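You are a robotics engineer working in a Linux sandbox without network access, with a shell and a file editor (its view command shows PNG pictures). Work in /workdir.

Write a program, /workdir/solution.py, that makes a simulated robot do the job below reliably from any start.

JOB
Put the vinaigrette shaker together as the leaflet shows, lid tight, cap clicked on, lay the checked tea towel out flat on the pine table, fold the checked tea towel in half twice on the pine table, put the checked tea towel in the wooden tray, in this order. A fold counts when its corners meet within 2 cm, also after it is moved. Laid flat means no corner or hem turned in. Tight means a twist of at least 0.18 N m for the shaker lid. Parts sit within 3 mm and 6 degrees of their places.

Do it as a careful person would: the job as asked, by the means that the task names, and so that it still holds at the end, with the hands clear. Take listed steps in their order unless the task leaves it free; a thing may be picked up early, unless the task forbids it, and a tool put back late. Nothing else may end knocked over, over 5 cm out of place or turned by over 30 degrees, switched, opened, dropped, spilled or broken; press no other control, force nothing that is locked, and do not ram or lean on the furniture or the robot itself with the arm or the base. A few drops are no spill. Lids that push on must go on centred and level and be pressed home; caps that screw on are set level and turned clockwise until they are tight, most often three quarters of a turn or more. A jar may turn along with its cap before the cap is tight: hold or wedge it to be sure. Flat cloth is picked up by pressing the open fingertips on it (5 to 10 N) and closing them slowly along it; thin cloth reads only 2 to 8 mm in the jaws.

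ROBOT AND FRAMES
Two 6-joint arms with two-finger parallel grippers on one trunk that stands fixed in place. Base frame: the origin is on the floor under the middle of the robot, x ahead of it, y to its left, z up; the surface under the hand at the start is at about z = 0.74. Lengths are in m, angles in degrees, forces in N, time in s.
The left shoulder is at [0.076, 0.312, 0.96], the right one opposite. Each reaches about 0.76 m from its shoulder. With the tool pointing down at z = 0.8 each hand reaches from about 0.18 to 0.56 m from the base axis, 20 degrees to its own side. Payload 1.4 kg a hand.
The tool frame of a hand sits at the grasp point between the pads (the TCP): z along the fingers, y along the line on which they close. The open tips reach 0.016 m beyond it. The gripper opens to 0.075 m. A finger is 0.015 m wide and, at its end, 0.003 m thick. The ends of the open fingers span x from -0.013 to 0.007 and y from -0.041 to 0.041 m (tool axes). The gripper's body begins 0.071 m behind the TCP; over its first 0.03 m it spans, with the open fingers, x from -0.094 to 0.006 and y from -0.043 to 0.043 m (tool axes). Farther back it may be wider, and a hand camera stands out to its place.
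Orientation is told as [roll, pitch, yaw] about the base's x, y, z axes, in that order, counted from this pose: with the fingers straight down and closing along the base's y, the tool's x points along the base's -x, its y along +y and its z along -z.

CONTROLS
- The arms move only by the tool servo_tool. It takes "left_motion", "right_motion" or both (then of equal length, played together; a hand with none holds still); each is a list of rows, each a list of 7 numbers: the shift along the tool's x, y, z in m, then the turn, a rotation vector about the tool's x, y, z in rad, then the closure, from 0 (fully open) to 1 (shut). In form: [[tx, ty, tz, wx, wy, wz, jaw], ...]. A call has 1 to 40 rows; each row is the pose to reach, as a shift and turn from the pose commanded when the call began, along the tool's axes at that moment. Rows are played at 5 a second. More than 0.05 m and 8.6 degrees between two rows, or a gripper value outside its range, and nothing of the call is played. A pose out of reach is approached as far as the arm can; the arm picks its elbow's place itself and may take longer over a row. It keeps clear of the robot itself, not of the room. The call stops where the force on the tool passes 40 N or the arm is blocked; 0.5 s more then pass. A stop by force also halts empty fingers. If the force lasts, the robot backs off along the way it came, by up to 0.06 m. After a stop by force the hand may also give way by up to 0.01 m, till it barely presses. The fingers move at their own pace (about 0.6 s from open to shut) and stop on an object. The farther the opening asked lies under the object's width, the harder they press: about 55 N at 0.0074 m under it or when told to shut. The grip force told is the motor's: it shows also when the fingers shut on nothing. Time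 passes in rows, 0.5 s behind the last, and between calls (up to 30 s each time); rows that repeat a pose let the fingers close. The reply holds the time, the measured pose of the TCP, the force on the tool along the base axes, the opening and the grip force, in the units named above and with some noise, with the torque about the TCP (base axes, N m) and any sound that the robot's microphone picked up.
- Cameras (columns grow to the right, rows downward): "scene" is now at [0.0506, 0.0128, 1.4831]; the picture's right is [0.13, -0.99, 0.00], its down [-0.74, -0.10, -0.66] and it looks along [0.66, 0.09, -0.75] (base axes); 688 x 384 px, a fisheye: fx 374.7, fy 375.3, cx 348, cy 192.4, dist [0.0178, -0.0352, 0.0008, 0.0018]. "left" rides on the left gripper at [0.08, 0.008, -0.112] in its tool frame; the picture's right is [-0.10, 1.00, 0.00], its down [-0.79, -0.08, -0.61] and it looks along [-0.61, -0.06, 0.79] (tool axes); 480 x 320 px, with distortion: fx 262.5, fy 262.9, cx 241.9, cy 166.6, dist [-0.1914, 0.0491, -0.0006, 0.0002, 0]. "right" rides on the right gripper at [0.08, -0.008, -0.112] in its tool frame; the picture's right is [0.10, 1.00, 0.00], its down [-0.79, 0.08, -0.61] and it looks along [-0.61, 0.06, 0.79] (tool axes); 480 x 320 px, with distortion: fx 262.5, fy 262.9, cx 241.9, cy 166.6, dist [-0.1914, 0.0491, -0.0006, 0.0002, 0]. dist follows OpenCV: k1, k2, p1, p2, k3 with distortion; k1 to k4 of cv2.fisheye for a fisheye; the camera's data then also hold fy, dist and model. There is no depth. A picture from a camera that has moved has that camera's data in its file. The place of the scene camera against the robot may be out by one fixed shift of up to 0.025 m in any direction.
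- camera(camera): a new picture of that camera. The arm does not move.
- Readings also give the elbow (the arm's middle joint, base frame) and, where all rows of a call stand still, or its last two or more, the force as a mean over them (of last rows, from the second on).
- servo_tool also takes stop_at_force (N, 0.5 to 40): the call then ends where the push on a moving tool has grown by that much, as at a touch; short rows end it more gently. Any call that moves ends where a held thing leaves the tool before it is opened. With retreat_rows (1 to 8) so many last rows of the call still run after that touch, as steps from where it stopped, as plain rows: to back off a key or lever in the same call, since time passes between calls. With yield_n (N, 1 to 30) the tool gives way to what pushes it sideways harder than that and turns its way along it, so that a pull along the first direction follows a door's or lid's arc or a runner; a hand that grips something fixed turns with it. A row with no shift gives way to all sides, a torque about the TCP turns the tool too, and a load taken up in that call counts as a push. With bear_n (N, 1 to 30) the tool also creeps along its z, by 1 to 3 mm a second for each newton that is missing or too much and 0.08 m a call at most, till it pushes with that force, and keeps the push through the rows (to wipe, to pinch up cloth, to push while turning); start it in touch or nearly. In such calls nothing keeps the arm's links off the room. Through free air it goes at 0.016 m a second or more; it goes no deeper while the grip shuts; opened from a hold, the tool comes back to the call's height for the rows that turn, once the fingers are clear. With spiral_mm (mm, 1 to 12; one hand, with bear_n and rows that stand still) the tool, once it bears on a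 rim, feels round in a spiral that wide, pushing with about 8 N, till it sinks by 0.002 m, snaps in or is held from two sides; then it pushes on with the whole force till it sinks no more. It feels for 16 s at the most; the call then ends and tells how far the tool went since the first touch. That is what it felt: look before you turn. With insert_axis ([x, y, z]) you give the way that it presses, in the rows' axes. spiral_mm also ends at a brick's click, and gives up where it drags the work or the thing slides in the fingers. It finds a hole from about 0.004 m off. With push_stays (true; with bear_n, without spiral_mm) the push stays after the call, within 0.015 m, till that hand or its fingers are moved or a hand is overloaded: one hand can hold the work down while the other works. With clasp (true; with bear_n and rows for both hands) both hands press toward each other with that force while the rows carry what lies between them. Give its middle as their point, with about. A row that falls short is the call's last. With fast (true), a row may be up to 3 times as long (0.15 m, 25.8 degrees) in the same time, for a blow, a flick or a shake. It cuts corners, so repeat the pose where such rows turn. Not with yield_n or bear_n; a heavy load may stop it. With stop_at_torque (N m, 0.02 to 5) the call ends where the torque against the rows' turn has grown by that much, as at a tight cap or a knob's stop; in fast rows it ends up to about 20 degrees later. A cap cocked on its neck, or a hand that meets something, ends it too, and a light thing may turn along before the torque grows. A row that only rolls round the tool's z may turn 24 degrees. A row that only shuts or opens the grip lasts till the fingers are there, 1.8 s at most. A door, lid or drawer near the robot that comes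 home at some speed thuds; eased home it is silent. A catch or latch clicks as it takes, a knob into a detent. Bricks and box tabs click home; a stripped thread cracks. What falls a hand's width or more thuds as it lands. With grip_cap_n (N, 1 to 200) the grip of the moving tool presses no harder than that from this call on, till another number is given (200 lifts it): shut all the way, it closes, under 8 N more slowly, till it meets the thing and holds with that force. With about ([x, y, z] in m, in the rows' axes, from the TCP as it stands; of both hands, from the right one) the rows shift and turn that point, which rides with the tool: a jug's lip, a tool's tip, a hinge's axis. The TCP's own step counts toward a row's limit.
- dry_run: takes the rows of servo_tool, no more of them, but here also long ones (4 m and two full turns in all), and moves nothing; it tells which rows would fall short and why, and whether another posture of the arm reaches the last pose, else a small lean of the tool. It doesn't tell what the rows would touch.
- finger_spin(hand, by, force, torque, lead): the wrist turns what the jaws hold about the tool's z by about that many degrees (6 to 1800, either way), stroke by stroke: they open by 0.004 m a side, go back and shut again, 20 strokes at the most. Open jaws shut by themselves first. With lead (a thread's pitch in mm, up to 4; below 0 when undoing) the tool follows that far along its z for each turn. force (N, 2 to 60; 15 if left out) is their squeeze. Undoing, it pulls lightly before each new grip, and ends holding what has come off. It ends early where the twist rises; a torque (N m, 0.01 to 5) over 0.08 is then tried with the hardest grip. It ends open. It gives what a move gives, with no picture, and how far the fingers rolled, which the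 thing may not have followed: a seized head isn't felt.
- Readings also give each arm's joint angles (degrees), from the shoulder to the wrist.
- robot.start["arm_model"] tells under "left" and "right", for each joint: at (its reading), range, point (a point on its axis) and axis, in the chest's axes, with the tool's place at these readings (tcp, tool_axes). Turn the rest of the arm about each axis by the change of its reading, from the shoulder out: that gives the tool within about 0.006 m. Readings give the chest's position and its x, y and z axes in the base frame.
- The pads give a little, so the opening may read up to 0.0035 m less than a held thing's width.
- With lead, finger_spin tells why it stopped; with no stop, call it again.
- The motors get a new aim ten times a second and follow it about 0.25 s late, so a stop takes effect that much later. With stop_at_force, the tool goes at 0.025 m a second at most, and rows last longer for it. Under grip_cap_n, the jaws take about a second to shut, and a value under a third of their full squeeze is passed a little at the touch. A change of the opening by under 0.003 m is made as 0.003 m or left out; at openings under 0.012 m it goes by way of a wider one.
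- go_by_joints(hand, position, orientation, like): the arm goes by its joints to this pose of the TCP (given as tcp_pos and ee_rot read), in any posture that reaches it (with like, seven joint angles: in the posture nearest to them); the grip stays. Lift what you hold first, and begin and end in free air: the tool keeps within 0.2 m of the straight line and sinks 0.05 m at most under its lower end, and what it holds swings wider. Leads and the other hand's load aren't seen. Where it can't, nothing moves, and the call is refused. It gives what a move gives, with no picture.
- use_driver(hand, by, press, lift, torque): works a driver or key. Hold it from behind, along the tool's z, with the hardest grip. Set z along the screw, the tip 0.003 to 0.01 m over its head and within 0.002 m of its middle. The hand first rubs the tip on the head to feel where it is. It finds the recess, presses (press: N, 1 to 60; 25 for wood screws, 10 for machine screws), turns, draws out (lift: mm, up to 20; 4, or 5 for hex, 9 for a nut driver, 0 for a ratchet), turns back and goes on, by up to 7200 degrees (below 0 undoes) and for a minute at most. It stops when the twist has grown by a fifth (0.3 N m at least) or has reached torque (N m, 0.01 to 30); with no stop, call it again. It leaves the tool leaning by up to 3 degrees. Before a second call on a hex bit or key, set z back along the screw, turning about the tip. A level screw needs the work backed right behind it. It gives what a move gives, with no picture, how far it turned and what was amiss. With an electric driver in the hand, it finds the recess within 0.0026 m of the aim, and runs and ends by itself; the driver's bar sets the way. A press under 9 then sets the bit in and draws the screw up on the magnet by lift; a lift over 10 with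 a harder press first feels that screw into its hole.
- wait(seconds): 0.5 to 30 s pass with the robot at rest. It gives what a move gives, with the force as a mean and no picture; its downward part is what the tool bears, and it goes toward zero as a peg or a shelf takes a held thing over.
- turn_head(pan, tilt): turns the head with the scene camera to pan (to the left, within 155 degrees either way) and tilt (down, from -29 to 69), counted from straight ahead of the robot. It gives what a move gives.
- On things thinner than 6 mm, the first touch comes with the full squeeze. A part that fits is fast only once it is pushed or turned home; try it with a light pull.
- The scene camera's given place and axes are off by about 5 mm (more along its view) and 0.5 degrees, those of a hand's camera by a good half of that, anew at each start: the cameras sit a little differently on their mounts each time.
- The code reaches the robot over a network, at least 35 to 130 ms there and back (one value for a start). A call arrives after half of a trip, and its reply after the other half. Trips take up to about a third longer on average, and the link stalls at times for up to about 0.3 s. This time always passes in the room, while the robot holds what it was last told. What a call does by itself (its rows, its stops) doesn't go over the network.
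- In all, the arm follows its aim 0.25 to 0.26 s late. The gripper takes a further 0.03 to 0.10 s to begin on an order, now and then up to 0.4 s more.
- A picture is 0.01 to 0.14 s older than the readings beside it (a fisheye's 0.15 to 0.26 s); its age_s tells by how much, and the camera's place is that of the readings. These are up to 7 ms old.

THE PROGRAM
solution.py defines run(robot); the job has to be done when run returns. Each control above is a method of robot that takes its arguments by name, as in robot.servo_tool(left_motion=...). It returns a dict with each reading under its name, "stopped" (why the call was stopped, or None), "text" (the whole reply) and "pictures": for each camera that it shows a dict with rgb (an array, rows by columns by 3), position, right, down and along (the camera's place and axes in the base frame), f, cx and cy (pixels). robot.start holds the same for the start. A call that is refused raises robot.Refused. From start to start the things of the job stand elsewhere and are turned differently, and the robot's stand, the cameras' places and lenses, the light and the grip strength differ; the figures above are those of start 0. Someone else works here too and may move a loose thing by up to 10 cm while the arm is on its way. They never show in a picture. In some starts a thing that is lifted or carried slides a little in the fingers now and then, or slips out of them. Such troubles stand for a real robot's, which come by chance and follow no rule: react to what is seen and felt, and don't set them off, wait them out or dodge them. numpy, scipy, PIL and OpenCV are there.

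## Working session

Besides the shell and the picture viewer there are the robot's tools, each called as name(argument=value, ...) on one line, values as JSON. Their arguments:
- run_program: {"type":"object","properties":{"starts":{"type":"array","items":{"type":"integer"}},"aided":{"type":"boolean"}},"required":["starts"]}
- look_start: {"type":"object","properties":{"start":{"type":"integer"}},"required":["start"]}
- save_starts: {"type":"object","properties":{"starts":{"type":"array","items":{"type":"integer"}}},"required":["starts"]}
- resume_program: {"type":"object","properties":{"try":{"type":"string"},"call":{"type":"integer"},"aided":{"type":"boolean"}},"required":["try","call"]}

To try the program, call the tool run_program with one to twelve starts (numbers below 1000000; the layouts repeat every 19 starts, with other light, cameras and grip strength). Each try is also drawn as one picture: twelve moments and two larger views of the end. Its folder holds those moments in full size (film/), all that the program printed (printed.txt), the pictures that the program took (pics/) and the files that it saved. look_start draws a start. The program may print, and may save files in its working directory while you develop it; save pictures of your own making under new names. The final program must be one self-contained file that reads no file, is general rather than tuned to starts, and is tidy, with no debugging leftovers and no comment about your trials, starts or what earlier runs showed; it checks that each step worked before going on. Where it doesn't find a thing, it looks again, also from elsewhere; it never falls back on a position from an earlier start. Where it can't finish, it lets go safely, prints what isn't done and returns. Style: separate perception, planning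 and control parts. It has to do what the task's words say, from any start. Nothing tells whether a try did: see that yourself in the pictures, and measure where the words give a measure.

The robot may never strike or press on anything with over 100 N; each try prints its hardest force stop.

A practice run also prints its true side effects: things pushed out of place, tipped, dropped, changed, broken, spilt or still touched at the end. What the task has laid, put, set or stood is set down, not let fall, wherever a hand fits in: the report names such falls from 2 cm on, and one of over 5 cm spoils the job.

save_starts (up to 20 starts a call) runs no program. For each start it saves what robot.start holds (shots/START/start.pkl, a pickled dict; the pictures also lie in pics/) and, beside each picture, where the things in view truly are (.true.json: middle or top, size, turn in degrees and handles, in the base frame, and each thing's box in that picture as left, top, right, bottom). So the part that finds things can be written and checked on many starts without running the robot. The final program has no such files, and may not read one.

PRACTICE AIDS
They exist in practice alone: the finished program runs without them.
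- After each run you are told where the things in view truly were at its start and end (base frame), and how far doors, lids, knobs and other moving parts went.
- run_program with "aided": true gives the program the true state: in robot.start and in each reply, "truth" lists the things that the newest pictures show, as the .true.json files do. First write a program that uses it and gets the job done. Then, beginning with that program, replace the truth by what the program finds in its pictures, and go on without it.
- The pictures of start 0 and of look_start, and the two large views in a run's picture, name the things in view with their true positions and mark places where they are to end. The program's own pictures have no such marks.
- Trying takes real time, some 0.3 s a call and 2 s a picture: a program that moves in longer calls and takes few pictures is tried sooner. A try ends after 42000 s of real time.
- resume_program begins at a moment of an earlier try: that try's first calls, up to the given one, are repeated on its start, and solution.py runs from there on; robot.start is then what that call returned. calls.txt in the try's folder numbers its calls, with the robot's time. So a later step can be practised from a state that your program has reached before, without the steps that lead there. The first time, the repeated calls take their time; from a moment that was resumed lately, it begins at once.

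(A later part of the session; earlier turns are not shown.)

```bash
cd /workdir/dev; cat src/32_cloth_planning.py; cat src/60_towel.py
```

```text
TIPS = vec(-0.001, 0, 0.016)
USUAL_TOWEL = (0.34, 0.48)


def plan_spread(layout, size=USUAL_TOWEL):
    """Where the towel is to lie, with a long hem toward the robot: off the tray, and off the board if it can be."""
    options, paper = [], cKDTree(WORKTOP.points(0)[layout.leaflet][:, :2])
    tray, board = (slab.outline(0.02)[0] for slab in (layout.tray, layout.board))
    for y, yaw in itertools.product(np.arange(-0.25, 0.1, 0.005), range(-8, 9, 2)):
        near = 0.217 + size[1] / 2 * abs(heading(yaw)[1])
        spread = Slab(vec(near + size[0] / 2, y), yaw, size)
        wants = (3 * (0.03 - spread.distance(tray).min()), 0.025 - spread.distance(board).min(),
                 2 * (0.08 - paper.query(spread.outline(0.03)[0])[0].min()))
        options.append((np.square(np.maximum(wants, 0)).sum() + (yaw / 300) ** 2 + (y / 30) ** 2, spread))
    return best(options)


def room_beyond(layout, spread):
    """How far from the middle of its place, away from the robot, the towel may hang without touching the leaflet."""
    paper = (WORKTOP.points(0)[layout.leaflet][:, :2] - spread.centre) @ spread.axes.T
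    ahead = paper[abs(paper[:, 1]) < spread.size[1] / 2 + 0.02, 0]
    return min(ahead.min(initial=1.0) - 0.015, 0.615 - spread.centre[0])


def tips_at(point, axes):
    """The tool's pose in which the fingertips stand on a point."""
    return Pose(point - axes @ TIPS + UP * 0.007 * abs(axes[2, 0]), axes)


def yaw_of(pose):
    """The yaw that a tool would have if it were swung to point down."""
    return bearing(-(rotation_between(pose.R[:, 2], -UP) @ pose.R[:, 0]))


@dataclass
class Station:
    """Where a hand that carries cloth is to have its fingertips, and its yaw.

    `lean` is the level vector, in degrees, along which it would like to point its fingers.
    """
    point: np.ndarray
    yaw: float
    lean: np.ndarray

    def toward(self, other, share):
        return Station(*(a + (b - a) * share for a, b in zip(vars(self).values(), vars(other).values())))

    @property
    def fingers(self):
        return rotation(np.cross(self.lean, UP)) @ -UP


UPRIGHT = np.zeros(3)


def station_of(arm):
    """The station of an arm's target. The yaw is counted on from the arm's outward bearing."""
    pose, out = arm.target, arm.outward(arm.target.p)
    lean = unit(at_height(pose.R[:, 2], 0)) * angle_between(pose.R[:, 2], -UP)
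    return Station(pose.to_base(TIPS), out + wrap(yaw_of(pose) - out), lean)


def subdivided(ways):
    """The ways, {arm: [Station]}, from where the arms are and in short steps that they take together."""
    ways = {arm: [station_of(arm)] + way for arm, way in ways.items()}
    counts = np.max([[math.ceil(max(norm(b.point - a.point) / 0.04, abs(b.yaw - a.yaw) / 15, 0.5))
                      for a, b in zip(way, way[1:])] for way in ways.values()], axis=0)
    return {arm: [a.toward(b, k / count) for a, b, count in zip(way, way[1:], counts) for k in range(1, count + 1)]
            for arm, way in ways.items()}


def strain(arms, postures, stations):
    """How much {arm: joint angles} miss {arm: Station} and crowd the robot itself, as residuals."""
    residuals, balls = [], {arm: arm.chain.balls(postures.get(arm, arm.goal)) for arm in arms}
    for arm, station in stations.items():
        pose = arm.chain.true_pose(postures[arm], arm.errors)
        body = pose.to_base(BODY_CORNERS)
        residuals += [(pose.to_base(TIPS) - station.point) / 0.0002, wrap(yaw_of(pose) - station.yaw) / 2,
                      (pose.R[:, 2] - station.fingers) / 0.4,
                      np.maximum(10 - np.minimum(postures[arm] - Chain.LOW, Chain.HIGH - postures[arm]), 0) / 1.5,
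                      np.maximum(0.012 - body_gaps(balls[arm]), 0) / 0.002,
                      np.maximum(0.012 - np.minimum(platform_gaps(body), body[:, 2] - TABLE - TRAY_HEIGHT), 0) / 0.002]
    return vec(*residuals, np.maximum(0.04 - ball_gaps(*balls.values()).min(0), 0) / 0.004)


def plan_carry(arms, ways):
    """The poses along {arm: [Station]}. The hands lean as far as reach and the room between them call for."""
    tracks, routes, count = subdivided(ways), {arm: [] for arm in ways}, len(ways)
    low, high = np.tile(Chain.LOW + 2, count), np.tile(Chain.HIGH - 2, count)
    joints = np.clip(vec(*(arm.goal for arm in tracks)), low + 0.1, high - 0.1)
    for stations in zip(*tracks.values()):
        stations, last = dict(zip(tracks, stations)), joints
        joints = least_squares(lambda q: vec(strain(arms, dict(zip(tracks, q.reshape(-1, 6))), stations), (q - last) / 40),
                               last, bounds=(low, high), x_scale=10, ftol=1e-3, max_nfev=25).x
        for (arm, station), q in zip(stations.items(), joints.reshape(-1, 6)):
            routes[arm].append(arm.chain.true_pose(q, arm.errors))
            if norm(routes[arm][-1].to_base(TIPS) - station.point) > 0.03:
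                raise Trouble(f"the {arm.name} arm does not reach {np.round(station.point, 2)}")
    return routes


def plan_pinch(arms, arm, point, yaws, room, gap):
    """A pose with both fingertips level on a point, at one of the yaws, a list of (cost, yaw); or None."""
    options, point = [], at_height(point, TABLE + BOARD_HEIGHT * (room.layout.board.distance(point) < gap / 3))
    for (cost, yaw), pitch in itertools.product(yaws, (0, 8, -8, 16, -16, 24, -24, 32, -32, 40, -40)):
        pose = tips_at(point, tool_axes(yaw, pitch))
        cost += abs(pitch) / 16 + awkwardness(arm, pose, room, gap)
        if cost < math.inf:
            spare = min(arm_gap(arms, {arm: each}) for each in (pose, pose.raised(0.04)))
            options.append((cost + 8 * max(1 - spare / 0.04, 0) if spare > 0.005 else math.inf, pose))
    return best(options)


def astride(corner, facing=None):
    """The yaws at which the fingers stand on either side of a corner; by choice with the camera
    over the cloth if `facing` is true, and on the other side if it is false."""
    inward = bearing(corner.inward)
    return [(abs(turn) / 12 + 6 * (facing is not None and facing != (side == 180)), inward + side + turn)
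            for side in (0, 180) for turn in (0, 15, -15, 30, -30, 45, -45)]


@dataclass
class Bite:
    """How a corner is taken. One fingertip pins it, `depth` in from the hem that is to be carried and `side` in
    from the other; the second, `gap` away, pushes the cloth up against it, `slant` degrees off square to that hem."""
    depth: float
    side: float
    slant: float
    gap: float

    def pin(self, corner, normal):
        """The pinned place, given the bearing that leads from the carried hem into the cloth."""
        return corner.tip + self.depth * heading(normal) + self.side * heading(normal + 90 * handedness(corner, normal))

    def way(self, corner, normal):
        return heading(normal + self.slant * handedness(corner, normal))


def handedness(corner, normal):
    return np.sign(wrap(bearing(corner.inward) - normal))


SQUARE, SKEW, SIDEWAYS = Bite(0.044, 0.022, 0, 0.056), Bite(0.039, 0.039, 45, 0.062), Bite(0.022, 0.044, 90, 0.056)


def draping(height, tension=0.045):
    """How far short of its end a hand is that holds cloth at this height without dragging what lies already."""
    hanging = math.sqrt(height * height + 2 * height * tension)
    return hanging - tension * math.asinh(hanging / tension)


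def laying(length, tension=0.012):
    """The (distance, height) stations of a hand that lays hanging cloth of this length out from its free hem."""
    heights = [height for height in np.arange(length - 0.03, 0.02, -0.045)]
    return [(-0.02, length + 0.025)] + [(length - draping(height, tension), height) for height in heights]


PINCH_GAP = 0.05


def fingertips(arm):
    return arm.pose.to_base(TIPS)


class ClothHandler:
    """Pinches, moves and lets go of cloth."""

    def __init__(self, rig, layout, parts):
        self.rig, self.layout = rig, layout
        self.room = Room(layout, parts, heap=False)
        self.holding, self.sag = set(), {arm: 0.0 for arm in rig.arms}

    def survey(self):
        return Cloth(self.rig.look(), self.layout)

    def glance(self, arm, point):
        return Cloth(self.rig.look(arm), self.layout, patch(point))

    def plan(self, arm, point, yaws, gap=PINCH_GAP):
        pose = plan_pinch(self.rig.arms, arm, point, yaws, self.room, gap)
        if pose is None:
            raise Trouble(f"the {arm.name} hand cannot get at the towel")
        return pose

    def hover(self, arm, pose):
        """Brings the open hand over a pose, to where its camera has a good view of the place."""
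        self.rig.travel(arm, overhead(arm, pose, pose.p[2] + 0.065), hold=3, gap=WIDEST, grip_cap_n=200)

    def press_on(self, arm, pose, gap, force, within=0.0025):
        """Sets the open fingertips down at a pose. Returns that pose at the height where they came to rest."""
        rig, push = self.rig, 0.0
        rig.straight({arm: pose.raised(0.02)}, pace=0.015, gap=gap)
        rig.settle({arm: pose.raised(0.02)}, within=within, tries=4)
        rig.straight({arm: pose.raised(0.004)}, pace=0.006, free=False)
        for _ in range(6):
            if arm.force[2] > force:
                break
            push += np.clip(force + 1.5 - arm.force[2], 0, 4)
            rig.follow({arm: [pose.raised(0.004)]}, least=2, push={arm: -UP * push})
        trace("pressed", (arm.pose.p - pose.p) * 1000, arm.force[2], push)  #DBG
        self.sag[arm] = arm.pose.p[2] - pose.p[2]
        return pose.raised(self.sag[arm])

    def level(self, arm, pose, gap):
        """Tips the pressing hand till both fingers bear. Returns the pose, tipped likewise."""
        axis, gain, levers = unit(np.cross(pose.R[:, 1], UP)), 4.5, [0]
        for _ in range(4):
            levers.append((arm.torque - np.cross(pose.R @ TIPS, arm.force)) @ axis / max(arm.force[2], 3))
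            if abs(levers[-1]) < 0.25 * gap:
                break
            gain /= 2 if levers[-1] * levers[-2] < 0 else 1
            turn = rotation(axis * np.clip(gain * levers[-1] * arm.force[2], -1.2, 1.2))
            self.rig.nudge(arm, arm.target.turned(turn, arm.target.to_base(TIPS)))
        trace("level", arm.name, mm(levers[1:]), round(math.degrees(arm.pose.R[2, 1]), 2))  #DBG
        return pose.turned(rotation(axis * math.degrees(arm.pose.R[2, 1] - pose.R[2, 1])), pose.to_base(TIPS))

    def work_jaws(self, shifts, gap, rows=8):
        """Opens or shuts the fingers on cloth while the hands shift by {arm: vector}.

        Cloth that gives in the jaws ends a call as if it had been dropped, so the call is taken up again.
        """
        goals, push = {arm: [arm.target.shifted(shift)] for arm, shift in shifts.items()}, {arm: arm.load for arm in shifts}
        for _ in range(4):
            with contextlib.suppress(Dropped):
                return self.rig.follow(goals, gap=gap, push=push, least=rows, hold=3, free=False)
            for arm in shifts:
                arm.gap, rows = arm.opening, 4

    def close_on(self, arm, pose, shift):
        """Shuts the pressing fingers along the cloth and lifts them clear."""
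        self.work_jaws({arm: shift}, 0)
        self.rig.straight({arm: pose.shifted(at_height(fingertips(arm) - pose.to_base(TIPS), 0.006))}, pace=0.01)
        trace("pinched", arm.name, arm.opening, round(yaw_of(arm.pose)), round(angle_between(arm.pose.R[:, 2], -UP)), towel_held(arm))  #DBG
        self.holding.add(arm)
        self.check_grips()

    def plough(self, arm, pose, way, gap):
        """Pins the cloth with one fingertip and pushes its hem up against that, along `way`, with the other."""
        pose = pose.turned(rotation(np.cross(way, UP) * 1.5), pose.to_base(TIPS)).raised(0.001)
        self.close_on(arm, self.level(arm, self.press_on(arm, pose, gap, 8, 0.0015), gap), way * gap / 2)

    def take_corner(self, arm, corner, normal, bites):
        """Takes a square corner by the first of the bites that the hand can make. Returns that bite."""
        for bite in bites:
            way = bite.way(corner, normal)
            yaws = [(0, bearing(way) + 90), (0, bearing(way) - 90)]
            pose = plan_pinch(self.rig.arms, arm, bite.pin(corner, normal) - way * bite.gap / 2, yaws, self.room, bite.gap)
            if pose:
                break
        else:
            raise Trouble(f"the {arm.name} hand cannot get at the towel's corner")
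        self.hover(arm, pose)
        seen, sides = self.glance(arm, corner.tip).corner_at(corner, 0.025)
        trace("corner", arm.name, sides, mm(seen.tip - corner.tip), near_truth(seen.tip), bite.slant)  #DBG
        if not sides:
            raise Trouble("a corner of the towel is not where it was")
        self.plough(arm, pose.shifted(seen.tip - corner.tip), way, bite.gap)
        return bite

    def check_grips(self):
        for arm in list(self.holding):
            if arm.opening < 0.0004:
                self.holding.remove(arm)
                raise Dropped(f"the {arm.name} hand has no hold on the towel")

    def carry(self, ways, pace=0.02, **options):
        """Takes the fingertips together along {arm: [Station]}."""
        routes = plan_carry(self.rig.arms, ways)
        trace("carry", round(min(arm_gap(self.rig.arms, dict(zip(routes, ps))) for ps in zip(*routes.values())), 3), [(max(round(angle_between(p.R[:, 2], -UP)) for p in r), round(angle_between(r[-1].R[:, 2], -UP)), round(yaw_of(r[-1])), round(1000 * norm(r[-1].to_base(TIPS) - ways[a][-1].point))) for a, r in routes.items()])  #DBG
        self.rig.follow(routes, pace=pace, **options)
        self.check_grips()

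    def release(self, *arms, gap=0.045):
        self.holding -= set(arms)
        self.work_jaws({arm: np.zeros(3) for arm in arms}, gap, rows=5)
        spy("opened", *arms)  #DBG
        self.rig.straight({arm: overhead(arm, arm.target, arm.target.p[2] + 0.05) for arm in arms}, pace=0.012, hold=0)

    def withdraw(self, *arms):
        arms = arms or self.rig.arms
        self.rig.straight({arm: overhead(arm, arm.target.shifted(vec(0, 0.05 * arm.side, 0))) for arm in arms}, hold=0)
        park(self.rig, *arms)

    def low(self, point):
        """The place just over whatever lies about a point."""
        heights = ndimage.maximum_filter(self.layout.heights * ~self.layout.leaflet, 19)
        return at_height(point, TABLE + 0.012 + self.layout.at(point[None], heights)[0])


class Folder(ClothHandler):
    """Folds the towel that lies flat."""

    def land(self, ends, way, bites, stances, beyond, aside, floor):
        """Lays the hem that is held onto the corners {arm: Corner} of the layer below, coming along `way`.

        The hands keep their stances, {arm: (yaw, lean)}. They stop `beyond` and `aside` of where their bites
        would put them, with the fingertips `floor` over the table. Returns the corners as they were seen.
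        """
        arms, normal = self.rig.arms, bearing(-way)
        span = norm(np.subtract(*(arm.target.to_base(TIPS)[:2] for arm in arms)))

        def descend(heights, **options):
            pins = np.array([bites[arm].pin(ends[arm], normal) for arm in arms])
            pins = pins.mean(0) + np.outer((0.5, -0.5), unit(pins[0] - pins[1]) * span) + way * beyond + aside
            self.carry({arm: [Station(pin - way * (draping(height) - draping(floor)) + UP * (height + self.sag[arm]),
                                      *stances[arm]) for height in heights] for arm, pin in zip(arms, pins)}, **options)

        descend((0.11, 0.085), hold=3)
        for arm in arms:
            seen, sides = self.glance(arm, ends[arm].tip).corner_at(ends[arm], 0.03)
            trace("under", arm.name, sides, mm(seen.tip - ends[arm].tip), near_truth(seen.tip, 0.04))  #DBG
            ends[arm] = seen
        descend((0.06, 0.04, floor + 0.008), pace=0.01)
        self.rig.settle({arm: arm.target for arm in arms}, within=0.002, tries=2)
        self.rig.straight({arm: arm.target.shifted(way * 0.003 - UP * 0.008) for arm in arms}, pace=0.005)
        spy("landed", *arms)  #DBG
        self.release(*arms)
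        self.withdraw()

    def fold_first(self, sheet, near=0.24, right=(SKEW, SIDEWAYS), left=(SQUARE,), beyond=0.0, floor=0.018, share=0.009):
        """Lifts the towel by its left hem, lays half of it out to the right and the other half back over that."""
        rig, width, length = self.rig, *sheet.size
        bites = {rig.right: self.take_corner(rig.right, sheet.corner(-1, 1), sheet.yaw - 90, right)}
        starts = {rig.right: station_of(rig.right)}
        self.carry({rig.right: [replace(starts[rig.right], lean=starts[rig.right].lean + vec(20, 0, 0))]}, hold=0)
        bites[rig.left] = self.take_corner(rig.left, sheet.corner(1, 1), sheet.yaw - 90, left)
        starts[rig.left] = station_of(rig.left)
        span = norm((starts[rig.left].point - starts[rig.right].point)[:2]) - 0.002
        stances = {arm: (start.yaw - sheet.yaw, start.lean * 0.6) for arm, start in starts.items()}
        hem = min(0.1, self.layout.board.corners()[:, 1].min() - 0.035)
        rows = {rig.right: near + bites[rig.right].side, rig.left: near + bites[rig.right].side + span}
        drop = 0.97 * length - np.mean([bite.depth for bite in bites.values()])

        def in_row(stations, **options):
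            self.carry({arm: [Station(vec(rows[arm], y, TABLE + height + np.mean([b.depth for b in bites.values()]) - bites[arm].depth), *stances[arm]) for y, height in stations]
                        for arm in rig.arms}, **options)

        y = starts[rig.left].point[1]
        self.carry({arm: [replace(start, point=start.point + vec(0, -0.01, 0.06))] for arm, start in starts.items()}, hold=0)
        way = [(hem - ahead, height) for ahead, height in laying(drop) if height > drop - length / 2]
        in_row([(y - 0.07, 0.2), (y - 0.11, 0.36), (hem + 0.02, drop + 0.03), (hem + 0.05, drop + 0.03)], hold=6)
        spy("hang")  #DBG
        in_row(way[1:], hold=2)
        spy("lower")  #DBG
        ends = {arm: Corner(vec(near + (width - 0.012) * (arm.side > 0), hem, TABLE), heading(-90 - 45 * arm.side))
                for arm in rig.arms}
        cloth = self.survey()
        ends = {arm: cloth.corner_at(end, 0.06)[0] for arm, end in ends.items()}
        trace("ends", [near_truth(end.tip) for end in ends.values()])  #DBG
        in_row([(hem - 0.19, 0.185), (hem - 0.15, 0.155)], hold=0)
        self.land(ends, heading(90), bites, stances, beyond, heading(0) * share, floor)

    def fold_second(self, sheet, beyond=0.012, floor=0.014, back=15, far=0.48):
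        """Turns the near half over onto the far one, which is first drawn into easy reach."""
        rig, way = self.rig, heading(sheet.yaw)
        bites = {arm: self.take_corner(arm, sheet.corner(-1, arm.side), sheet.yaw, [SQUARE]) for arm in rig.arms}
        starts = {arm: station_of(arm) for arm in rig.arms}
        ends = {arm: sheet.corner(1, arm.side) for arm in rig.arms}
        slide = max(np.mean([end.tip[0] for end in ends.values()]) - far, 0)
        travel, half = sheet.size[0] - 2 * SQUARE.depth - 0.015, sheet.size[0] / 2 - SQUARE.depth - 0.01
        rise = [(0.006, 0.04), (0.02, 0.085), (half - slide, half), (half - slide + 0.03, half - 0.005)]
        self.carry({arm: [replace(start, point=start.point + way * ahead + UP * (height - 0.006)) for ahead, height in rise]
                    for arm, start in starts.items()}, hold=2)
        spy("top")  #DBG
        cloth = self.survey()
        ends = {arm: cloth.corner_at(replace(end, tip=end.tip - way * slide), 0.05)[0] for arm, end in ends.items()}
        trace("ends", [near_truth(end.tip) for end in ends.values()])  #DBG
        stances = {arm: (start.yaw, start.lean - way * back) for arm, start in starts.items()}
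        self.land(ends, way, bites, stances, beyond, np.zeros(3), floor)
```

```bash
cd /workdir/dev; cat src/40_control.py src/50_job.py src/26_cloth.py
```

```text
# ======================================================================================
# Control
# ======================================================================================

class Arm:
    """One arm: its calibration, its last reading, and the aim that its servo holds."""

    def __init__(self, name, start):
        self.name = name
        self.side = 1 if name == "left" else -1
        self.chain = Chain(self.side)
        self.errors = np.zeros(9)
        self.read(start)
        self.rated_mount = self.chain.forward(self.q).inverse().then(camera_pose(start["pictures"][name]))
        self.mount = self.rated_mount
        self.aim, self.goal = self.q.copy(), self.q.copy()
        self.course = np.zeros(6)
        self.trim = np.zeros((2, 6))
        self.unsure = np.ones(6, bool)
        self.gap = self.opening
        self.load = np.zeros(3)

    def read(self, reply):
        axes = Rotation.from_euler("xyz", reply[self.name + "_ee_rot"], degrees=True).as_matrix()
        self.q = self.chain.inverse(Pose(vec(reply[self.name + "_tcp_pos"]), axes @ FINGERS_DOWN))
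        self.force = vec(reply.get(self.name + "_mean force", reply[self.name + "_force"]))
        self.torque = vec(reply[self.name + "_torque"])
        self.opening = reply[self.name + "_opening"]

    @property
    def pose(self):
        return self.chain.true_pose(self.q, self.errors)

    @property
    def target(self):
        """The pose that the arm was last sent to."""
        return self.chain.true_pose(self.goal, self.errors)

    def joints_for(self, pose):
        return self.chain.reading_for(pose, self.errors)

    def margin(self, pose):
        return self.chain.margin(self.joints_for(pose))

    def outward(self, point):
        """The bearing of a point from this arm's base."""
        return bearing(point - self.chain.base)

    def lead(self, q, course):
        """What the aim has to be ahead by for joints that move the way of `course`."""
        trim = np.where(course > 0, self.trim[0], self.trim[1])
        return course * self.chain.play(q) + abs(course) * trim

    def learn(self, run_in):
        """After a move through free air, takes in how far the joints really trailed."""
        moved = (run_in * self.course > 0.5) & (abs(self.course) > 0.99)
        miss = np.where(moved, self.aim - self.q - self.lead(self.q, self.course), 0)
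        astray = self.unsure | (abs(miss) > 1)
        self.aim = self.aim - np.where(astray, miss, 0)
        for row, way in enumerate((self.course > 0, self.course < 0)):
            self.trim[row] = np.clip(self.trim[row] + np.where(way & ~astray, 0.7 * miss, 0), -1, 1)
        self.unsure &= ~moved

    def lose_aim(self):
        """The robot has set a new aim by itself: it is guessed from the force on the tool."""
        self.aim = self.q + self.chain.deflection(self.q, -self.force * (norm(self.force) > 4))
        self.goal = self.q.copy()
        self.course, self.load = np.zeros(6), np.zeros(3)
        self.unsure[:] = True


@dataclass
class Step:
    """One row for one arm: joint angles, the opening, and the force that the tool pushes with."""
    q: np.ndarray
    gap: float
    push: np.ndarray


class Rig:
    """Moves the arms to true poses and takes pictures with true camera poses."""

    ROW_SHIFT, ROW_TURN = 0.048, 8.3

    def __init__(self, robot):
        self.robot = robot
        self.left, self.right = self.arms = Arm("left", robot.start), Arm("right", robot.start)
        self.scene_error = np.zeros(6)
        self.sounds = []
        RIG[0] = self  #DBG

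    def other(self, arm):
        return self.left if arm is self.right else self.right

    def call(self, name, **arguments):
        reply = getattr(self.robot, name)(**arguments)
        for arm in self.arms:
            arm.read(reply)
        self.sounds += [line for line in reply["text"].splitlines() if line.startswith("heard")]
        return reply

    def look(self, arm=None):
        """A picture by this arm's camera, or by the scene camera."""
        name = arm.name if arm else "scene"
        picture = self.robot.camera(camera=name)["pictures"][name]
        if arm is None:
            return View(picture, corrected(camera_pose(picture), self.scene_error))
        arm.q = arm.chain.inverse(camera_pose(picture).then(arm.rated_mount.inverse()))
        return View(picture, arm.pose.then(arm.mount), arm.q, arm.pose)

    def play(self, tracks, hold=2, free=True, **options):
        """Plays tracks of equal length, {arm: [Step]}. Tells whether a stop asked for in `options` came."""
        rows = {arm: self._rows(arm, steps + steps[-1:] * hold) for arm, steps in tracks.items()}
        rows = self._refined(rows)
        count = len(next(iter(rows.values()))) - 1
        for first in range(0, count, 40):
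            batch = {arm: track[first:first + 41] for arm, track in rows.items()}
            motions = {arm.name + "_motion": self._relative(arm, track) for arm, track in batch.items()}
            for arm, track in batch.items():
                arm.aim, arm.course, step = track[-1]
                arm.goal, arm.gap, arm.load = step.q, step.gap, step.push
            if self._servo(list(batch), motions, options):
                return True
            for arm, track in batch.items():
                if "bear_n" in options:
                    arm.lose_aim()
                elif free and hold and first + 40 >= count and not arm.load.any() and norm(arm.force) < 4:
                    arm.learn(arm.goal - track[max(len(track) - hold - 5, 0)][2].q)
        return False

    def _servo(self, arms, motions, options):
        reply = self.call("servo_tool", **motions, **options)
        stopped = reply["stopped"]
        if stopped or "out of reach" in reply["text"]:
            for arm in arms:
                arm.lose_aim()
        if max(map(float, re.findall(r"short by ([\d.]+) m", reply["text"])), default=0) > 0.012:
            raise Trouble("the arm fell short of its way")
        if stopped and "left the tool" in stopped:
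            raise Dropped(stopped)
        if stopped and not {"stop_at_force", "stop_at_torque"} & set(options):
            raise Trouble(f"the arm was stopped: {stopped}")
        return bool(stopped)

    @staticmethod
    def _rows(arm, steps):
        """The aims that make the soft, sticky joints pass through the steps."""
        rows, course, last = [(arm.aim, arm.course, Step(arm.goal, arm.gap, arm.load))], arm.course, arm.goal
        for step in steps:
            course = np.clip(course + (step.q - last) / 0.06, -1, 1)
            last = step.q
            aim = step.q + arm.lead(step.q, course) + arm.chain.deflection(step.q, step.push)
            rows.append((np.clip(aim, Chain.LOW + 0.5, Chain.HIGH - 0.5), course, step))
        return rows

    def _refined(self, rows):
        """Splits rows that are longer than the servo takes."""
        parts = 1
        for arm, track in rows.items():
            poses = [arm.chain.forward(row[0]) for row in track]
            sizes = [max(norm(b.p - a.p) / self.ROW_SHIFT, norm(rotvec_of(a.R.T @ b.R)) / self.ROW_TURN)
                     for a, b in zip(poses, poses[1:])]
            parts = np.maximum(parts, np.ceil(sizes)).astype(int)
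        return {arm: track[:1] + [(a[0] + (b[0] - a[0]) * k / n, b[1], b[2])
                                  for a, b, n in zip(track, track[1:], parts) for k in range(1, n + 1)]
                for arm, track in rows.items()}

    def _relative(self, arm, track):
        origin = arm.chain.forward(track[0][0]).inverse()
        rows = []
        for aim, _, step in track[1:]:
            pose = origin.then(arm.chain.forward(aim))
            closure = min(max(1 - step.gap / WIDEST, 0), 1)
            rows.append(vec(pose.p, np.radians(rotvec_of(pose.R)), closure).tolist())
        return rows

    def follow(self, routes, pace=0.03, gap=None, push=None, least=1, **options):
        """Takes the arms together along {arm: [Pose]}, by their joints from pose to pose."""
        knots = {}
        for arm, poses in routes.items():
            joints = [arm.joints_for(pose) for pose in poses]
            if min(arm.chain.margin(q) for q in joints) < 0:
                raise Trouble(f"a pose is out of the {arm.name} arm's reach")
            knots[arm] = np.array([arm.goal] + joints)
        lengths = np.max([[self._length(arm, a, b, pace) for a, b in zip(q, q[1:])]
                          for arm, q in knots.items()], axis=0)
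        marks = np.r_[0, np.cumsum(lengths + 1e-6)]
        count = max(least, math.ceil(marks[-1]) + (marks[-1] > 2))
        shares = np.arange(1, count + 1) / count
        places = marks[-1] * (shares - 0.06 * np.sin(2 * np.pi * shares))
        tracks = {}
        for arm, q in knots.items():
            joints = np.array([np.interp(places, marks, column) for column in q.T]).T
            end_gap = arm.gap if gap is None else gap
            end_push = np.zeros(3) if push is None else push[arm]
            tracks[arm] = [Step(row, arm.gap + (end_gap - arm.gap) * share, arm.load + (end_push - arm.load) * share)
                           for row, share in zip(joints, shares)]
        return self.play(tracks, **options)

    @staticmethod
    def _length(arm, a, b, pace):
        """The number of rows that the way between two postures takes."""
        poses = [arm.chain.forward(a + (b - a) * share) for share in (0, 0.5, 1)]
        return sum(max(norm(v.p - u.p) / pace, norm(rotvec_of(u.R.T @ v.R)) / 5.8) for u, v in zip(poses, poses[1:]))

    def straight(self, goals, **options):
        """Takes the tools together in straight lines to {arm: Pose}."""
        count = max(math.ceil(max(norm(pose.p - arm.target.p) / 0.02, norm(rotvec_of(arm.target.R.T @ pose.R)) / 8))
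                    for arm, pose in goals.items()) or 1
        return self.follow({arm: [arm.target.toward(pose, k / count) for k in range(1, count + 1)]
                            for arm, pose in goals.items()}, **options)

    def settle(self, goals, within=0.001, tries=6, way=-UP):
        """Works off what friction has left between the tools and {arm: Pose}, across `way`.

        Tiny moves stick and slip, so the joints back off and ease in again, from the side that
        suits a further move along `way`.
        """
        for attempt in range(tries + 1):
            tracks = {}
            for arm, pose in goals.items():
                wanted, error = arm.joints_for(pose), pose.p - arm.pose.p
                if norm(error - 0.7 * way * (error @ way)) > within * (1 + attempt / 8) or abs(wanted - arm.q).max() > 1:
                    run_in = wanted - arm.joints_for(pose.shifted(-0.008 * way))
                    run_in = np.where(run_in < -0.1, -1, 1) * np.clip(abs(run_in), 0.8, 2)
                    tracks[arm] = [Step(wanted - run_in * share, arm.gap, np.zeros(3))
                                   for share in (1.0, 1.1, 1.1, 1.1, 1.03, 0.55, 0.22, 0.07, 0)]
            trace("settle", [round(1000 * norm((pose.p - arm.pose.p)[:2]), 1) for arm, pose in goals.items()], level=2)  #DBG
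            if not tracks or attempt == tries:
                break
            self.play(tracks)

    def nudge(self, arm, pose):
        """Moves the aim of a pressing tool a little, by just as much as takes its target to a pose."""
        change = arm.joints_for(pose) - arm.goal
        track = [(arm.aim + change * share, arm.course, Step(arm.goal, arm.gap, arm.load)) for share in (0, 0.5, 1, 1, 1, 1)]
        arm.aim, arm.goal = arm.aim + change, arm.goal + change
        self._servo([arm], {arm.name + "_motion": self._relative(arm, track)}, {})

    def grip(self, arms, gap, rows=1, hold=2, **options):
        """Sets the opening while the arms keep their aims."""
        motions = {}
        for arm in arms:
            gaps = np.linspace(arm.gap, gap, rows + 1)[1:].tolist() + [gap] * hold
            motions[arm.name + "_motion"] = [[0.0] * 6 + [min(max(1 - g / WIDEST, 0), 1)] for g in gaps]
            arm.gap = gap
        self._servo(arms, motions, options)

    def relax(self, *arms):
        """Stops pushing, where the tools are."""
        self.follow({arm: [arm.pose] for arm in arms}, least=3, free=False)

    def travel(self, arm, pose, height=OVERHEAD, **options):
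        """Goes up, over everything at this height, and down to a pose; short ways stay as low as their ends."""
        if norm((pose.p - arm.target.p)[:2]) < 0.02:
            height = max(pose.p[2], arm.target.p[2])
        if arm.target.p[2] < height - 0.02:
            top = overhead(arm, arm.target, height)
            self.straight({arm: top}, hold=0)
        self.follow({arm: [overhead(arm, pose, height), pose]}, **options)


# ======================================================================================
# The job
# ======================================================================================

def park(rig, *arms):
    rig.follow({arm: [parking(arm)] for arm in arms or rig.arms}, pace=0.04, gap=WIDEST)


def calibrate(rig):
    """Calibrates arms and cameras. Returns the table's layout and the views of the board."""
    park(rig)
    rig.call("turn_head", pan=0, tilt=58)
    overview = rig.look()
    board, tray = find_board(overview), find_tray(overview)
    if board is None or tray is None:
        raise Trouble("the board or the tray is not to be seen")
    fit = Calibration(rig.arms, board, tray)
    fit.add(None, overview, fit.BOARD, fit.TRAY)
    tours = {rig.right: [(pose, fit.TRAY) for pose in tray_viewpoints(rig.right, tray)], rig.left: []}
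    for arm, tour in tours.items():
        for pose, slab in tour + [(pose, fit.BOARD) for pose in board_viewpoints(arm, board)]:
            rig.follow({arm: [pose]}, hold=3)
            fit.add(arm, rig.look(arm), slab)
        park(rig, arm)
    fit.solve((40, 25, 12, 6), [fit.BOARD])
    fit.solve((16, 10, 6, 3, 3), [fit.BOARD, fit.TRAY])
    trace("calibrated", fit.x.round(1), [fit.support(arm) for arm in (None, *rig.arms)])  #DBG
    keep("fit", rig.arms, board, tray)  #DBG
    rig.scene_error = fit.scene_error(fit.x)
    for arm in rig.arms:
        arm.errors, arm.mount = fit.errors(arm, fit.x), fit.mount(arm, fit.x)
    for shot in fit.shots:
        shot.view.pose = fit.camera(shot.arm, shot.view, fit.x)
    layout = Layout(overview, fit.slab(fit.BOARD, fit.x), fit.slab(fit.TRAY, fit.x))
    return layout, [shot.view for shot in fit.shots if fit.BOARD in shot.cues]


CLOTH = Grid((0.15, 0.72), (-0.76, 0.5), 0.002)
CLOTH_LEVEL = TABLE + 0.002
CHECK = 0.04


@dataclass
class Corner:
    """A corner of the cloth's outline: its tip, its bisector and the angle between its sides."""
    tip: np.ndarray
    inward: np.ndarray
    angle: float = 90


def contour_of(mask, grid):
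    """The outline of a mask, anticlockwise, with a point every millimetre."""
    contours, _ = cv2.findContours(mask.astype(np.uint8), cv2.RETR_EXTERNAL, cv2.CHAIN_APPROX_NONE)
    if not contours or cv2.contourArea(max(contours, key=len)) * grid.cell ** 2 < 4e-4:
        return np.zeros((0, 2))
    points = ndimage.gaussian_filter1d(grid.place(max(contours, key=len)[:, 0, ::-1]), 1.2, axis=0, mode="wrap")
    points = np.vstack([points, points[:1]])
    marks = np.r_[0, np.cumsum(norm(np.diff(points, axis=0)))]
    points = np.array([np.interp(np.arange(0, marks[-1], 0.001), marks, column) for column in points.T]).T
    return points if cross2(points, np.roll(points, -1, 0)).sum() > 0 else points[::-1]


def line_through(points):
    """A point on the line that fits the points best, and its direction from first to last."""
    way = np.linalg.svd(points - points.mean(0), full_matrices=False)[2][0]
    return points.mean(0), way * np.sign(way @ (points[-1] - points[0]))


def corners_of(contour, reach=35, bluntest=135):
    """The jutting corners of a contour, judged by `reach` millimetres of each side."""
    if len(contour) < 3 * reach:
        return []
    back, ahead = (unit(np.roll(contour, shift, 0) - contour) for shift in (reach, -reach))
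    angles = np.degrees(np.arctan2(cross2(ahead, back), (ahead * back).sum(1))) % 360
    corners = []
    for index in np.flatnonzero((angles == ndimage.minimum_filter1d(angles, reach + 1, mode="wrap")) & (angles < bluntest)):
        (a, u), (b, v) = (line_through(contour.take(index + way * np.arange(6, reach + 1), 0, mode="wrap"))
                          for way in (1, -1))
        tip = a + u * cross2(b - a, v) / max(cross2(u, v), 1e-6)
        if norm(tip - contour[index]) > 0.008:
            tip, u, v = contour[index], ahead[index], back[index]
        corners.append(Corner(vec(tip, TABLE), vec(unit(u + v), 0), angle_between(u, v)))
    return corners


def checks_in(red, mask, grid):
    """The middles of the red squares in which the towel's stripes cross."""
    red = ndimage.gaussian_filter(red, 0.0028 / grid.cell)
    peaks = np.argwhere((red == ndimage.maximum_filter(red, round(0.016 / grid.cell) | 1)) & mask & (red > 0.2))
    peaks = peaks[((peaks > 0) & (peaks < np.array(red.shape) - 1)).all(1)]
    if not len(peaks):
        return np.zeros((0, 2))
    peaks = peaks[red[tuple(peaks.T)] > 0.62 * np.percentile(red[tuple(peaks.T)], 80)]
    middle = red[tuple(peaks.T)]
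    sides = np.array([[red[tuple((peaks + way * step).T)] for step in np.eye(2, dtype=int)] for way in (-1, 1)])
    return grid.place(peaks + ((sides[1] - sides[0]) / np.maximum(4 * middle - 2 * sides.sum(0), 1e-6)).T)


class Weave:
    """A run of checks that belong to one unbroken piece of the cloth, grown from one of them.

    `weft` holds their places on the cloth itself and `points` those on the table.
    """

    def __init__(self, checks, seed, yaw, slack=0.007):
        self.weft, self.points = np.zeros((0, 2)), np.zeros((0, 2))
        if not len(checks):
            return
        tree, self.axes = cKDTree(checks), np.array([heading(yaw)[:2], heading(yaw + 90)[:2]])
        taken = {(0, 0): tree.query(seed[:2])[1]}
        while len(taken) > len(self.points):
            self.weft, self.points = CHECK * np.array(list(taken)), checks[list(taken.values())]
            for cell in sorted({(i + a, j + b) for i, j in taken for a, b in ((1, 0), (-1, 0), (0, 1), (0, -1))} - set(taken)):
                miss, index = tree.query(self.place(CHECK * vec(cell)))
                if miss < slack and index not in taken.values():
                    taken[cell] = index

    def _near(self, spot):
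        """The affine map from the cloth to the table that holds about a spot on the cloth."""
        offsets = self.weft - spot
        weights = 1 / (1 + (norm(offsets) / 0.05) ** 4)
        design = np.c_[offsets, np.ones(len(offsets))]
        stiff = np.diag([1, 1, 0]) * 2e-4 * weights.max()
        return np.linalg.solve(design.T * weights @ design + stiff,
                               design.T * weights @ self.points + stiff[:, :2] @ self.axes)

    def place(self, spot):
        """Where a spot of the cloth lies on the table."""
        return self._near(spot)[2]

    def spot(self, place):
        """Which spot of the cloth lies at a place on the table."""
        spot = self.weft[np.argmin(norm(self.points - place[:2]))]
        for _ in range(2):
            local = self._near(spot)
            spot = spot + np.linalg.solve(local[:2].T, place[:2] - local[2])
        return spot


class Cloth:
    """The towel as one view shows it, taken to lie on the table."""

    def __init__(self, view, layout, grid=CLOTH):
        colours = Colours(view)
        self.grid, self.mask = grid, layout.towel(view, grid)
        self.contour = contour_of(self.mask, grid)
        self.area = self.mask.sum() * grid.cell ** 2
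        self.checks = checks_in(view.from_above(colours.red, grid, CLOTH_LEVEL), self.mask, grid)
        shown = view.from_above((~colours.dark).astype(np.float32), grid) > 0.9
        shown[[0, -1]] = shown[:, [0, -1]] = False
        self.shown = grown(shown, -round(0.006 / grid.cell))
        self.corners = [corner for corner in corners_of(self.contour) if self.shows(corner.tip[None])[0]]

    def shows(self, points):
        """Which of the points are in the picture and not behind a gripper."""
        return ndimage.map_coordinates(self.shown, self.grid.cells(points).T, order=0)

    def corner_near(self, guess, within):
        """The corner that is most like an expected one, or None."""
        return best((norm(corner.tip - guess.tip) + angle_between(corner.inward, guess.inward) / 3000, corner)
                    for corner in self.corners
                    if norm(corner.tip - guess.tip) < within and angle_between(corner.inward, guess.inward) < 60)

    def edge_offset(self, start, along, outward, span, within=0.02):
        """How far the outline lies outward of an expected edge, over a span of its length; or None."""
        offsets = self.contour - start[:2]
        course = unit(np.roll(self.contour, -5, 0) - np.roll(self.contour, 5, 0))
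        on_edge = (abs(offsets @ along[:2] - np.mean(span)) < np.ptp(span) / 2) & (abs(offsets @ outward[:2]) < within)
        on_edge &= (cross2(outward, course) > 0.85) & self.shows(self.contour)
        return np.median(offsets[on_edge] @ outward[:2]) if on_edge.sum() > 8 else None

    def corner_at(self, guess, within=0.02):
        """An expected square corner, moved onto each of its two sides that shows. Tells how many do."""
        sides = heading(bearing(guess.inward) + 45), heading(bearing(guess.inward) - 45)
        offsets = [self.edge_offset(guess.tip, along, -inward, (0.008, 0.045), within) for along, inward in (sides, sides[::-1])]
        shift = sum(-inward * (offset or 0) for inward, offset in zip(sides[::-1], offsets))
        return replace(guess, tip=guess.tip + shift), sum(offset is not None for offset in offsets)

    def tip_toward(self, way, near=None, within=1.0):
        """The part of the outline that juts out farthest this way, or None."""
        points = self.contour if near is None else self.contour[norm(self.contour - near[:2]) < within]
        if not len(points):
            return None
        tip = vec(points[np.argmax(points @ way[:2])], TABLE)
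        cells = self.grid.points(TABLE)[self.mask]
        return Corner(tip, unit(cells[norm(cells - tip) < 0.035].mean(0) - tip))

    def weave_at(self, corner, slack=0.007):
        """The checks that run on from a corner, along its sides."""
        return Weave(self.checks, corner.tip + 0.035 * corner.inward, bearing(corner.inward) - 45, slack)


def weave_yaw(checks, about):
    """The bearing of the stripes that run nearest to the bearing `about`."""
    pairs = cKDTree(checks).query_pairs(1.15 * CHECK, output_type="ndarray")
    steps = (checks[pairs[:, 1]] - checks[pairs[:, 0]]) @ (1, 1j)
    return about + wrap(np.angle((steps ** 4).sum(), deg=True) / 4 - about, 90)


class Sheet:
    """Cloth that lies as a rectangle, open or folded, measured on the weave of its top layer."""

    def __init__(self, cloth, yaw):
        if len(cloth.checks) < 9:
            raise Trouble("the towel's checks do not show")
        self.cloth, self.yaw = cloth, weave_yaw(cloth.checks, yaw)
        self.weave = Weave(cloth.checks, cloth.checks.mean(0), self.yaw)
        rim = np.array([self.weave.spot(point) for point in cloth.contour[::3]])
        low, high = np.percentile(rim, (4, 96), axis=0)
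        shares = (2 * rim - low - high) / (high - low)
        low, high = np.array([[np.median(rim[side * shares[:, axis] >= abs(shares).max(1), axis]) for axis in (0, 1)]
                              for side in (-1, 1)])
        self.middle, self.size = (low + high) / 2, high - low
        self.rim = rim - self.middle

    def at(self, along, across):
        """Where the spot lies that is so far from the middle, along the stripes of `yaw` and to their left."""
        return vec(self.weave.place(self.middle + (along, across)), TABLE)

    def corner(self, along, across):
        """The corner on these sides, each 1 or -1, of the middle."""
        tip = self.at(along * self.size[0] / 2, across * self.size[1] / 2)
        return Corner(tip, -unit(along * heading(self.yaw) + across * heading(self.yaw + 90)))

    def seen_again(self, point, cloth):
        """Where a point of the sheet lies in a closer view of the cloth, or None if that view differs."""
        near = self.weave.points[norm(self.weave.points - point[:2]) < 0.075]
        if min(len(near), len(cloth.checks)) < 3:
            return None
        shifts = cloth.checks[cKDTree(cloth.checks).query(near)[1]] - near
        alike = shifts[norm(shifts - np.median(shifts, axis=0)) < 0.004]
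        return point + vec(alike.mean(0), 0) if len(alike) >= 3 else None


def patch(point, reach=0.1):
    return Grid((point[0] - reach, point[0] + reach), (point[1] - reach, point[1] + reach), 0.001)
```

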